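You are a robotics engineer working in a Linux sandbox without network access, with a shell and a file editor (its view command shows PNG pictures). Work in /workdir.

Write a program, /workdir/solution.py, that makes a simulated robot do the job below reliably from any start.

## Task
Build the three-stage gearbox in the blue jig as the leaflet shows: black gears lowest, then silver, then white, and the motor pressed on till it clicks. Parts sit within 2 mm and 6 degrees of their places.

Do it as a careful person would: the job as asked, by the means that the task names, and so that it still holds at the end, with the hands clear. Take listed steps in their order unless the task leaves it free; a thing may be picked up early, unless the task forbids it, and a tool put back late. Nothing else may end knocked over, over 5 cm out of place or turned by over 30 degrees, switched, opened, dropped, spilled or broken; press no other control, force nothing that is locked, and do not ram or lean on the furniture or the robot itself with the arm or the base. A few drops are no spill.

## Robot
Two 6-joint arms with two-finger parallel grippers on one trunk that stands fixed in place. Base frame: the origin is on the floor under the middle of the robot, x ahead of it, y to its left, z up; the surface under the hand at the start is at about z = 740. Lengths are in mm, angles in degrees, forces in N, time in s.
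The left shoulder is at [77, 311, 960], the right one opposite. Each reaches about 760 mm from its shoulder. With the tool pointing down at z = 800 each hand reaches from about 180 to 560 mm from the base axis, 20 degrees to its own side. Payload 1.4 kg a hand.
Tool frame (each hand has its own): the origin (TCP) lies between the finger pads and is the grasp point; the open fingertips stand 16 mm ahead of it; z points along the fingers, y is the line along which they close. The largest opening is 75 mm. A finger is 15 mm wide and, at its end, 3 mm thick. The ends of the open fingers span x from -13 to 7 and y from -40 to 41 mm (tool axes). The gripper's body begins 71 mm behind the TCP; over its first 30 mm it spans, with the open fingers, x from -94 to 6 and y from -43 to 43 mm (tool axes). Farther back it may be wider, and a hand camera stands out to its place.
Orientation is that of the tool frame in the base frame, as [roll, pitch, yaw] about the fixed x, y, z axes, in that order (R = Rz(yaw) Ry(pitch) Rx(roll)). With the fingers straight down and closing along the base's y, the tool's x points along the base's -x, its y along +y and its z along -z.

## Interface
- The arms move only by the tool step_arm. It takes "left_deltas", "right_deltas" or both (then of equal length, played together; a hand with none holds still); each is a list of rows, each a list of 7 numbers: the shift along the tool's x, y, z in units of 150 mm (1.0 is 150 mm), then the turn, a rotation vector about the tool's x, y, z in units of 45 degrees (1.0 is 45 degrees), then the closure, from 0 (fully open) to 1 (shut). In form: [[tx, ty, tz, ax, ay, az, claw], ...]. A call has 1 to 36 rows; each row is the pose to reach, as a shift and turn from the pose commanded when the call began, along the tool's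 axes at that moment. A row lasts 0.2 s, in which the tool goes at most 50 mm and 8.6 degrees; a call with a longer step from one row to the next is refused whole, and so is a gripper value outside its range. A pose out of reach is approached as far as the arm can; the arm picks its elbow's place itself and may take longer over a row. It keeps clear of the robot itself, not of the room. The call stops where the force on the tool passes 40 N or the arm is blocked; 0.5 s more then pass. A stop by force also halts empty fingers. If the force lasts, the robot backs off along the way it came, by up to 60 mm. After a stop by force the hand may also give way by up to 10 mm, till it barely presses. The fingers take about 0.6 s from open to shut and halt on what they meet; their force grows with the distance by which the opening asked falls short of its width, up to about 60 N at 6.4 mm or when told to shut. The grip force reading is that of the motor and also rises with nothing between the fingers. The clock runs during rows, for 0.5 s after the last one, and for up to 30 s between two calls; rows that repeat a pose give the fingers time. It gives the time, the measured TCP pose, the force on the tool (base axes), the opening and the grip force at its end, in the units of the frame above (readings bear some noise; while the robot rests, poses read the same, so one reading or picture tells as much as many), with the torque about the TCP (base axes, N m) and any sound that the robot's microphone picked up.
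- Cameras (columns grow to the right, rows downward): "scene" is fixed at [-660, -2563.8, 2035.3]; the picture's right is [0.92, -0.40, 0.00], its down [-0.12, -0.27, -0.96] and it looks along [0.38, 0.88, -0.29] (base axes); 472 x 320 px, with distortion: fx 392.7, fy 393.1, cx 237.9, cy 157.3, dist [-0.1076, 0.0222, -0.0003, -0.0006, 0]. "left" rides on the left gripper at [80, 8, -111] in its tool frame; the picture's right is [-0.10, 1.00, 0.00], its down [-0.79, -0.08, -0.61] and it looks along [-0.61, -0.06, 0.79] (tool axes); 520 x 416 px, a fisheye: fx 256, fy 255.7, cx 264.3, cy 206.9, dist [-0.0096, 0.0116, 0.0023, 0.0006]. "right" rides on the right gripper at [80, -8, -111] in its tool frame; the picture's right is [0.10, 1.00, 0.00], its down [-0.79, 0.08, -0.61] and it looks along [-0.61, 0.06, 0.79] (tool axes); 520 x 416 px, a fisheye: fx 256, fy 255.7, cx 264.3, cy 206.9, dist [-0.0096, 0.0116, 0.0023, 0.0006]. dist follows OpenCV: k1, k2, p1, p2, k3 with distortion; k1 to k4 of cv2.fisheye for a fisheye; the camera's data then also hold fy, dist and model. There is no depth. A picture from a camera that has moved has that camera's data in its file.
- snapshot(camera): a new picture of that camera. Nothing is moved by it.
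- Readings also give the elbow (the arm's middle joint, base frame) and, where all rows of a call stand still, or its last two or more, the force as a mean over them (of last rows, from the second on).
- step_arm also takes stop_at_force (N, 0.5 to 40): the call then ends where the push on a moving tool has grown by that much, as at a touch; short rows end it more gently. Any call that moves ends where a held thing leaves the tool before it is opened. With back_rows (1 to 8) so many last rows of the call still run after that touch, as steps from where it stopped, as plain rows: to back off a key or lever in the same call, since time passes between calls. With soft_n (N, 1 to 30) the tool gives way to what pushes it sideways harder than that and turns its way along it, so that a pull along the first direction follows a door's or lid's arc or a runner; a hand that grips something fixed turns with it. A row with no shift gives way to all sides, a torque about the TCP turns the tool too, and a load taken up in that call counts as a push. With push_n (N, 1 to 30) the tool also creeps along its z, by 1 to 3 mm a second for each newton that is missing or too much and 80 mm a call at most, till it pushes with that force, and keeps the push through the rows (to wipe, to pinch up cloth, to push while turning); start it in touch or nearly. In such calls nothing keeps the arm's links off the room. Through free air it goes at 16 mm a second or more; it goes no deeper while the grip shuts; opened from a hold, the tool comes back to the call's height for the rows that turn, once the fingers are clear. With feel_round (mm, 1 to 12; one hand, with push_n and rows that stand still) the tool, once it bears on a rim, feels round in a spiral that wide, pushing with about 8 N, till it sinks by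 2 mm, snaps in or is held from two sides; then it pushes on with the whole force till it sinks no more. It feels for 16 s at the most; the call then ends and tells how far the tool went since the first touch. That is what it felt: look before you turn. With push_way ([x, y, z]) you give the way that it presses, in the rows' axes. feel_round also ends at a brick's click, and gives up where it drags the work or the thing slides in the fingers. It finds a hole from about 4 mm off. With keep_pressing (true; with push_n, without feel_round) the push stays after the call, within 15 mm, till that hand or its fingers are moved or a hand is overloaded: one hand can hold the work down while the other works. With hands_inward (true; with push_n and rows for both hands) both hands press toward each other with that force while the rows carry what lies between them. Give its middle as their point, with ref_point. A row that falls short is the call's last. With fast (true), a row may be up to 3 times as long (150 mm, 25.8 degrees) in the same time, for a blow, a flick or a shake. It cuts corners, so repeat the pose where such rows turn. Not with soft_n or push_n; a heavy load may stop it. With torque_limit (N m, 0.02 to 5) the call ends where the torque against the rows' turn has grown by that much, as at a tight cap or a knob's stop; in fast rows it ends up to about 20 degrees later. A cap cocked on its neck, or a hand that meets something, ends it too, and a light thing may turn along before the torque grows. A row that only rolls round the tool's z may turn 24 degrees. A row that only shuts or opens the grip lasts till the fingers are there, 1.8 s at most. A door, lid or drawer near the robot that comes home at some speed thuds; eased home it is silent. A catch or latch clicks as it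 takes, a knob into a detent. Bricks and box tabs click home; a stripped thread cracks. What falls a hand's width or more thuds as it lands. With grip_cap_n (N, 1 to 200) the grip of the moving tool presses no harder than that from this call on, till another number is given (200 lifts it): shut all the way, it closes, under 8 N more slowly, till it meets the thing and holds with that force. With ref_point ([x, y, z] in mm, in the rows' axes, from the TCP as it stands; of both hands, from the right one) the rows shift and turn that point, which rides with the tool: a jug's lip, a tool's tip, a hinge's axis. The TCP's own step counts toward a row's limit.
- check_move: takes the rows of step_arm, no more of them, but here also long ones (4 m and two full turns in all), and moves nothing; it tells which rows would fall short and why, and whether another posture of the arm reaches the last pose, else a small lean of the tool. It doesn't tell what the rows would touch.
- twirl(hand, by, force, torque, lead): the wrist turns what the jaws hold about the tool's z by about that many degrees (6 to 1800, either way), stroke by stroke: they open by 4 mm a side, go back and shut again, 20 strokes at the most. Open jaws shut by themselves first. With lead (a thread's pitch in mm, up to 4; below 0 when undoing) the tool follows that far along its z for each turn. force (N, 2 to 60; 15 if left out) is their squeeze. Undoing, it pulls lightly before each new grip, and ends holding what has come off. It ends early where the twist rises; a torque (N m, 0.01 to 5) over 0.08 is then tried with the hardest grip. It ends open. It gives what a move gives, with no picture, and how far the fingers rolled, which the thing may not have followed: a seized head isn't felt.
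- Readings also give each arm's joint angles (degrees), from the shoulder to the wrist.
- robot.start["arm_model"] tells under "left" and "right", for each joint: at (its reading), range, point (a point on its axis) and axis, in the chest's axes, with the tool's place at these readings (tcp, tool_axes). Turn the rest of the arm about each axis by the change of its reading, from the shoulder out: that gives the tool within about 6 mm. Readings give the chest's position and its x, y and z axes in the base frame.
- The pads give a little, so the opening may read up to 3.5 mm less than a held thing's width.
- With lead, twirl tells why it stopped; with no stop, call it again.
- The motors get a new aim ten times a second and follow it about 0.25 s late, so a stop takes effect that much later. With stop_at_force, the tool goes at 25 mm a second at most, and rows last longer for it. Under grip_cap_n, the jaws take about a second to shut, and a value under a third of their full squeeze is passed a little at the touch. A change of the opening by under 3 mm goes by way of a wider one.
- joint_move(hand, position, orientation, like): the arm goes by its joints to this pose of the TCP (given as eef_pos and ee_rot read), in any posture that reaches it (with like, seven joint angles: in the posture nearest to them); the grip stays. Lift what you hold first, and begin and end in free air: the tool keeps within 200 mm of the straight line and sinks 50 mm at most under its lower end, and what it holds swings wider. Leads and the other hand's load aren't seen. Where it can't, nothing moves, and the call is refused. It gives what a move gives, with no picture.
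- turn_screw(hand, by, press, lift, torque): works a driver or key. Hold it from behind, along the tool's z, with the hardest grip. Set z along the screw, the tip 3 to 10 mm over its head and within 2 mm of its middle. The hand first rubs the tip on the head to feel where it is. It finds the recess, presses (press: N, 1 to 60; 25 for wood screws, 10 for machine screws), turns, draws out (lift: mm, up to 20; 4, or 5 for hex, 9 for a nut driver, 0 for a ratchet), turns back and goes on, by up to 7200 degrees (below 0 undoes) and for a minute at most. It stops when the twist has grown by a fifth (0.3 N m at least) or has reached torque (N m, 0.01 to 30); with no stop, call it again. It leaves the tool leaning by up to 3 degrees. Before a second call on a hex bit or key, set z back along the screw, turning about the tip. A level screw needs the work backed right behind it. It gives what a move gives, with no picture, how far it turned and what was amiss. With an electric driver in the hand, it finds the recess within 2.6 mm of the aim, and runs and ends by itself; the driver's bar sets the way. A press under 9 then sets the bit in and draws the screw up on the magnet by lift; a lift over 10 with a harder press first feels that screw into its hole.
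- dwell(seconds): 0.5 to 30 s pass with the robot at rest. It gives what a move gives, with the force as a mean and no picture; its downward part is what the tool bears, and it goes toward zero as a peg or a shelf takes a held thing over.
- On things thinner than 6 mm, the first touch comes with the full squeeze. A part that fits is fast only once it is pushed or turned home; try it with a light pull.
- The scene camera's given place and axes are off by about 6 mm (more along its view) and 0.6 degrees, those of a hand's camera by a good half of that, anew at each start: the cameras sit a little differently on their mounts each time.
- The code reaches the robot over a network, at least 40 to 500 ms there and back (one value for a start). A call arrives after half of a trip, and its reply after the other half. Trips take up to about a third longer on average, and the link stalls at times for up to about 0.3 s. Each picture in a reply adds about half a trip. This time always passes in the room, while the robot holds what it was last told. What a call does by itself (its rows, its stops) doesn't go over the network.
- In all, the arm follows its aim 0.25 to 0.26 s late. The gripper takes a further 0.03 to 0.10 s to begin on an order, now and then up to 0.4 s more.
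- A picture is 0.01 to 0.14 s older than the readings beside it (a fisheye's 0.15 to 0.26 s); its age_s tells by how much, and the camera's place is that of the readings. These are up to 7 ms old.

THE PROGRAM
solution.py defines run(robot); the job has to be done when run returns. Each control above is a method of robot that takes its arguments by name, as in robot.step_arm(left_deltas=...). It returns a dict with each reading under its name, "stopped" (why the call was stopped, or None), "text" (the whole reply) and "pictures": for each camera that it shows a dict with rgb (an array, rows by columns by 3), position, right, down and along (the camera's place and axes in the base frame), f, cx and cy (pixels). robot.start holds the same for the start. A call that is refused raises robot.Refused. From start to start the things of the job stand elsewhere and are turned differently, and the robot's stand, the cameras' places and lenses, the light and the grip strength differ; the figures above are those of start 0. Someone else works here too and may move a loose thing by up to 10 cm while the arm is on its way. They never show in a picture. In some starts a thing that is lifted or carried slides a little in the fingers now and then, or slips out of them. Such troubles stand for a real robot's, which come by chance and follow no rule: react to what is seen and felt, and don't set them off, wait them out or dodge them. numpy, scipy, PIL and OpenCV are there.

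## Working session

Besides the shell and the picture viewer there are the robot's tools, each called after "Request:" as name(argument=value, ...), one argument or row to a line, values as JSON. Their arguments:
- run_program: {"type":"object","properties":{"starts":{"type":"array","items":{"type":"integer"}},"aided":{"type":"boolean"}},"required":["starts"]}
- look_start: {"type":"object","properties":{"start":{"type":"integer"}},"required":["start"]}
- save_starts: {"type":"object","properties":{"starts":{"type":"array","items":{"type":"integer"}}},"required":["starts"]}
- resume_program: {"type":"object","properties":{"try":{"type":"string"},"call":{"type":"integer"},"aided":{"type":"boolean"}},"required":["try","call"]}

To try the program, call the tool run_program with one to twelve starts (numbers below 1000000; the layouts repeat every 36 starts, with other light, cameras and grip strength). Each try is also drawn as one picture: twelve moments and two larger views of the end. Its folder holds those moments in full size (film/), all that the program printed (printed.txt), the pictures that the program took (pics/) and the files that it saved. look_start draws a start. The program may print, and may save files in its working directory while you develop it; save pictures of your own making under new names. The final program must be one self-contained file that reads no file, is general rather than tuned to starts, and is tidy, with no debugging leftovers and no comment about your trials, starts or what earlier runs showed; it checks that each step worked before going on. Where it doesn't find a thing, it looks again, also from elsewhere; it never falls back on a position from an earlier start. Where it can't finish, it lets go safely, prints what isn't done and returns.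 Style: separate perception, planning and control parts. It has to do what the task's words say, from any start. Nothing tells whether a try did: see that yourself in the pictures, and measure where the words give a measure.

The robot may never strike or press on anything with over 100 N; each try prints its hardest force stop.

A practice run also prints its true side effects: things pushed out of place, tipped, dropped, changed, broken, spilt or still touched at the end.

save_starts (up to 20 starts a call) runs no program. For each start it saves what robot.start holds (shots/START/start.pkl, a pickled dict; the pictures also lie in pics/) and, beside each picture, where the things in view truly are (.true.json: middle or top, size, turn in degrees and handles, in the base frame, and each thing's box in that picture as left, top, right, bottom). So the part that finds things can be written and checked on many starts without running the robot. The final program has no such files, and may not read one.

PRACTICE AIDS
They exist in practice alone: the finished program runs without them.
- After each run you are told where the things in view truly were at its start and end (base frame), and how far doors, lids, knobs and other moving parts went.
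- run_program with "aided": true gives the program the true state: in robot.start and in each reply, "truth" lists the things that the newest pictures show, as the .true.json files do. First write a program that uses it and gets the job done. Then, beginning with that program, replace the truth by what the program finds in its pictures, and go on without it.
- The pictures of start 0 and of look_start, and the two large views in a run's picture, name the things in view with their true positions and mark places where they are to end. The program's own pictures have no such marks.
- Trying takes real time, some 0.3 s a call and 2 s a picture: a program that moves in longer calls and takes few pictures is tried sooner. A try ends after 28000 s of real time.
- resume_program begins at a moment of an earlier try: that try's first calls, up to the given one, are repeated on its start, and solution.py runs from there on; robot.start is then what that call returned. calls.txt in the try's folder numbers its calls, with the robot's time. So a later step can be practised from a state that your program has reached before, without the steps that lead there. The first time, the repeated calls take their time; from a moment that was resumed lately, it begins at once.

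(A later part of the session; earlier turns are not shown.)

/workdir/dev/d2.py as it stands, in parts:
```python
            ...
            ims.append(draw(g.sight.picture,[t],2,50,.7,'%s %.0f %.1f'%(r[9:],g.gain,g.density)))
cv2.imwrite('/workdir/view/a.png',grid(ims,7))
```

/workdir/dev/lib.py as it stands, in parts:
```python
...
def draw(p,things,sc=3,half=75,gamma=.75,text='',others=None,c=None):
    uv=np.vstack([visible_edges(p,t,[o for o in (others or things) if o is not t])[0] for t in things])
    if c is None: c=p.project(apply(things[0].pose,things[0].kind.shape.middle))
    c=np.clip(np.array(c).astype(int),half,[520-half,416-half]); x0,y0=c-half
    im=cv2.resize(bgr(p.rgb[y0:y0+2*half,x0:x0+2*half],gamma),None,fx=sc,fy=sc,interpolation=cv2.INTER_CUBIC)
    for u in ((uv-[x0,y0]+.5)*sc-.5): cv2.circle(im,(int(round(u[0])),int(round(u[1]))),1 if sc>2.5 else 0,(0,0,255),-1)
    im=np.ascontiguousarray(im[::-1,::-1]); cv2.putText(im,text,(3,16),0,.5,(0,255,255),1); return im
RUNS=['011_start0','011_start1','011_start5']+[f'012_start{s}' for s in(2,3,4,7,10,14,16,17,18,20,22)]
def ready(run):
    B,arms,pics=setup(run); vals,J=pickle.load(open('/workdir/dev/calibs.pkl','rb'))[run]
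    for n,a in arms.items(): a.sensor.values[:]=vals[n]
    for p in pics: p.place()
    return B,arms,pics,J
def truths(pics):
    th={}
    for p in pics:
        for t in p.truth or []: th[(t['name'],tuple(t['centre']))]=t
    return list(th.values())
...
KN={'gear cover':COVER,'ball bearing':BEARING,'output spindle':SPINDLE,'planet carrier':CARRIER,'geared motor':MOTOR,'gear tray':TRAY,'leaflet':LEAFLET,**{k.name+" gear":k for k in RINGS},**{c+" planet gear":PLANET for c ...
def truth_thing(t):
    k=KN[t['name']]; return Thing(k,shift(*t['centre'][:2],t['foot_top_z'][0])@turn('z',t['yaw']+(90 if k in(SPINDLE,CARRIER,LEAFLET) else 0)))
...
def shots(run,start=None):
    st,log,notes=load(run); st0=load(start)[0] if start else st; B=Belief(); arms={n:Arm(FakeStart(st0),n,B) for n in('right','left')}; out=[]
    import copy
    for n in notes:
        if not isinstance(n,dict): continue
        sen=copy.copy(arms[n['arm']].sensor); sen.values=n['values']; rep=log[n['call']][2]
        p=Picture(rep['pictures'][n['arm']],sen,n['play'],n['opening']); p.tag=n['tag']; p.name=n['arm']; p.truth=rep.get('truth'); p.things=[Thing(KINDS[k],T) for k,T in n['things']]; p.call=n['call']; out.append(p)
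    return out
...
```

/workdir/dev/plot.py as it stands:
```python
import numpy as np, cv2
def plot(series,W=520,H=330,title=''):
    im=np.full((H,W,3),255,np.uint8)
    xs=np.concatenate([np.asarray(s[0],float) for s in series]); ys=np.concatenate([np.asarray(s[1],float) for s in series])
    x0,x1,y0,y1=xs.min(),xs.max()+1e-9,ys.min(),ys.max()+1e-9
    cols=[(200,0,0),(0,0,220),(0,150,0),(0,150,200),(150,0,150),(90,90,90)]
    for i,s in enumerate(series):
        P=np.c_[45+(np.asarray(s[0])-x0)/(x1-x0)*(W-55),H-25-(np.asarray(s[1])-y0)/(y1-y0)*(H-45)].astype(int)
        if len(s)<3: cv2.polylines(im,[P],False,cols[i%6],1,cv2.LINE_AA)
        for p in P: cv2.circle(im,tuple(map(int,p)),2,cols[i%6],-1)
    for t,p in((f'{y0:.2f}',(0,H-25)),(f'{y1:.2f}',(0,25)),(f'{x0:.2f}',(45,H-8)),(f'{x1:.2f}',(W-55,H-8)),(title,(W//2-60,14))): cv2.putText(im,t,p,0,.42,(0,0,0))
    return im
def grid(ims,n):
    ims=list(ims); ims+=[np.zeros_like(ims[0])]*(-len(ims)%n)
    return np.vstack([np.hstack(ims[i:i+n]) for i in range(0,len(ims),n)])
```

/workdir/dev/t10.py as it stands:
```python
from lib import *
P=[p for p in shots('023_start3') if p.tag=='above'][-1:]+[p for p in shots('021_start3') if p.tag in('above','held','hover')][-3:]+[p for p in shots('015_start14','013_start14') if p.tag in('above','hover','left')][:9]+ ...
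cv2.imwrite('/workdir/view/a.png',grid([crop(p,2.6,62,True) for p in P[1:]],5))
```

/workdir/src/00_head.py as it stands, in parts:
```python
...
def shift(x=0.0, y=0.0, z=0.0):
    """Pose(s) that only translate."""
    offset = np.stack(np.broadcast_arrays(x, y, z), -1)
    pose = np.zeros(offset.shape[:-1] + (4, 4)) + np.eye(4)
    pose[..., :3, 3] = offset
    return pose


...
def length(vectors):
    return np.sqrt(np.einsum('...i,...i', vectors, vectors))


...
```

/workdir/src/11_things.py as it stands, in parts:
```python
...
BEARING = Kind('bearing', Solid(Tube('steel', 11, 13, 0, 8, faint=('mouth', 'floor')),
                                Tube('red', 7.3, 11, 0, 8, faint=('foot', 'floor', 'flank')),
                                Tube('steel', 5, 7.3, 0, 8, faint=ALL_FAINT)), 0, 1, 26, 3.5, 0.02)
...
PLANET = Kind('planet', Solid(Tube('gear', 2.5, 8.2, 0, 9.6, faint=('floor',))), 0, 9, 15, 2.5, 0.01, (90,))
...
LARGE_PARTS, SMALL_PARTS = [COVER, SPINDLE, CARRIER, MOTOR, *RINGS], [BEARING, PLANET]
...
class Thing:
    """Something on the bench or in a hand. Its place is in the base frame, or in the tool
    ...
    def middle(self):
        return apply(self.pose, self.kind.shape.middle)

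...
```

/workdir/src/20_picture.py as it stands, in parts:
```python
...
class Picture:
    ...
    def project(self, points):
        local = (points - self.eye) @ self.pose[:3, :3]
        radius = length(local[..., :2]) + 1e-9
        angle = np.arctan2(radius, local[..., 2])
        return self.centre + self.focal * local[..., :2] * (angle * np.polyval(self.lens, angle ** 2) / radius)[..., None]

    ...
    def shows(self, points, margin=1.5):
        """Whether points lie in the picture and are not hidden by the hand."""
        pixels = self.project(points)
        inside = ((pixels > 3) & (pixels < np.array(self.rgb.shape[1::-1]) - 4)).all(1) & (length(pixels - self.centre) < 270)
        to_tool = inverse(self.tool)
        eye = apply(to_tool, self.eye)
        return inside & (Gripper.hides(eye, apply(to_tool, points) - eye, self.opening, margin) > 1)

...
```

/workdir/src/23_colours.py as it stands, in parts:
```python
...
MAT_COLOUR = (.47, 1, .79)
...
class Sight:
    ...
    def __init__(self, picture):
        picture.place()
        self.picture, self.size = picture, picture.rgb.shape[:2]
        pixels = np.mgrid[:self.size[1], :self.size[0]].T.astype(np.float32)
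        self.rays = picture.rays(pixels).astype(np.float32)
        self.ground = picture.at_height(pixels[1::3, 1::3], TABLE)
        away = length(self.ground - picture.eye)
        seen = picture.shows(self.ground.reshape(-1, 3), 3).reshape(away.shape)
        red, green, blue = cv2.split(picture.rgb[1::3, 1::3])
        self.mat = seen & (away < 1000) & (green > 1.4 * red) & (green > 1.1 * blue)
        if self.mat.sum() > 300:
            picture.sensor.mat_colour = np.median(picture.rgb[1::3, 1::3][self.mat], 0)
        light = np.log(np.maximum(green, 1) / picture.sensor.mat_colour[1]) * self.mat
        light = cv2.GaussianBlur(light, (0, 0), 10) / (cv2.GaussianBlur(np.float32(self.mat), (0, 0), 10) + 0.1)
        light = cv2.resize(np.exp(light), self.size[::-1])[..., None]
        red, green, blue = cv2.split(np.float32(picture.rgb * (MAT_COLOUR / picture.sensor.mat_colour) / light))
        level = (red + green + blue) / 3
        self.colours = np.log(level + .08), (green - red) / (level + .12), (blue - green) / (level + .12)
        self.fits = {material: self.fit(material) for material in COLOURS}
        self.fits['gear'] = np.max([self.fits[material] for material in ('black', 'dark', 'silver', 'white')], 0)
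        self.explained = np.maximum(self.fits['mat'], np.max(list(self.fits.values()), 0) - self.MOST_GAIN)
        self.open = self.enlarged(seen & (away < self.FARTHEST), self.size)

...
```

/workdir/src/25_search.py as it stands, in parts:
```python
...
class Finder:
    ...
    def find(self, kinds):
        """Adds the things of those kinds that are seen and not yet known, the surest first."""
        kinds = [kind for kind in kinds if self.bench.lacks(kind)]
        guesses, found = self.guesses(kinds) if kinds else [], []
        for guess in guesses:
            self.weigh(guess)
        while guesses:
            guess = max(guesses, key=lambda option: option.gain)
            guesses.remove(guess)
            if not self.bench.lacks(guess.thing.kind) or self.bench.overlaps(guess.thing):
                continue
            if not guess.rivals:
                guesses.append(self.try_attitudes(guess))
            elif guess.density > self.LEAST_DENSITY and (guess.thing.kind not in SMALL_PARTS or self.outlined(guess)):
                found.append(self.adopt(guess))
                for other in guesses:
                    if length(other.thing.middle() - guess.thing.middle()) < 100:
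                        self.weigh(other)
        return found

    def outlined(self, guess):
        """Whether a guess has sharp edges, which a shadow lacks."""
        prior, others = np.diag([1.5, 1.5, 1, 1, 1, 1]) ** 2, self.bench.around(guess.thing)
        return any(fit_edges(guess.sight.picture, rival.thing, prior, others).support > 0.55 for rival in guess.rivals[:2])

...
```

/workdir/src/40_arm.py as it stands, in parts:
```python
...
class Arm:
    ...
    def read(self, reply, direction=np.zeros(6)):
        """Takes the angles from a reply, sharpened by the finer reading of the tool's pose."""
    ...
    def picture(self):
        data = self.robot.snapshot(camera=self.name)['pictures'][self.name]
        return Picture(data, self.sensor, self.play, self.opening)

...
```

```bash
cd /workdir; python3 - <<'EOF'
def sub(f,a,b):
    s=open(f).read(); assert s.count(a)==1,(f,a,s.count(a)); open(f,'w').write(s.replace(a,b))
sub('src/23_colours.py','''        light = np.log(np.maximum(green, 1) / picture.sensor.mat_colour[1]) * self.mat
        light = cv2.GaussianBlur(light, (0, 0), 10) / (cv2.GaussianBlur(np.float32(self.mat), (0, 0), 10) + 0.1)
        light = cv2.resize(np.exp(light), self.size[::-1])[..., None]
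        red, green, blue = cv2.split(np.float32(picture.rgb * (MAT_COLOUR / picture.sensor.mat_colour) / light))
''','''        red, green, blue = cv2.split(picture.rgb * np.float32(MAT_COLOUR / picture.sensor.mat_colour))
''')
sub('src/23_colours.py',"('black', 'dark', 'silver', 'white')","('black', 'dark', 'grey', 'silver', 'white')")
sub('src/25_search.py','guess.thing.kind not in SMALL_PARTS or','guess.thing.kind is not PLANET or')
sub('src/25_search.py','.support > 0.55 for','.support > 0.6 for')
EOF
cd dev; cat > d5.py <<'EOF'
from lib import *
ims=[]
for r in ['015_start14','020_start0']:
    try:
        for p in shots(r,'014_start14' if r[:3]=='015' else None):
            t=[t for t in p.things if t.kind is BEARING]
            if t: ims+= [draw(p,t,4,36,.7,p.tag),draw(p,[Thing(PLANET,shift(z=-1000))],4,36,.7,p.tag,c=p.project(t[0].middle()))]
    except Exception as e: print(r,repr(e))
for r in RUNS[:6]:
    B,arms,pics,J=ready(r); S=[p for p in pics if p.tag=='survey']
    for u in truths(pics):
        if KN[u['name']] is not BEARING: continue
        t=truth_thing(u); c=[p for p in S if p.shows(t.middle()[None],20)[0]]
        p=min(c,key=lambda p:length(p.eye-t.middle()))
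        ims.append(draw(p,[Thing(PLANET,shift(z=-1000))],6,24,.7,'%s %d'%(r[9:],length(p.eye-t.middle())),c=p.project(t.middle())))
cv2.imwrite('/workdir/view/a.png',grid(ims,6))
EOF
sed -i "s/^KINDS=.*/KINDS={**{k.name:k for k in [JIG,KIT_PLATE,TRAY,LEAFLET,*PARTS]},**{c+' planet':PLANET for c in PLANET_SHADES}}/" lib.py; python3 d5.py
```

```text
015_start14 KeyError('left')
```

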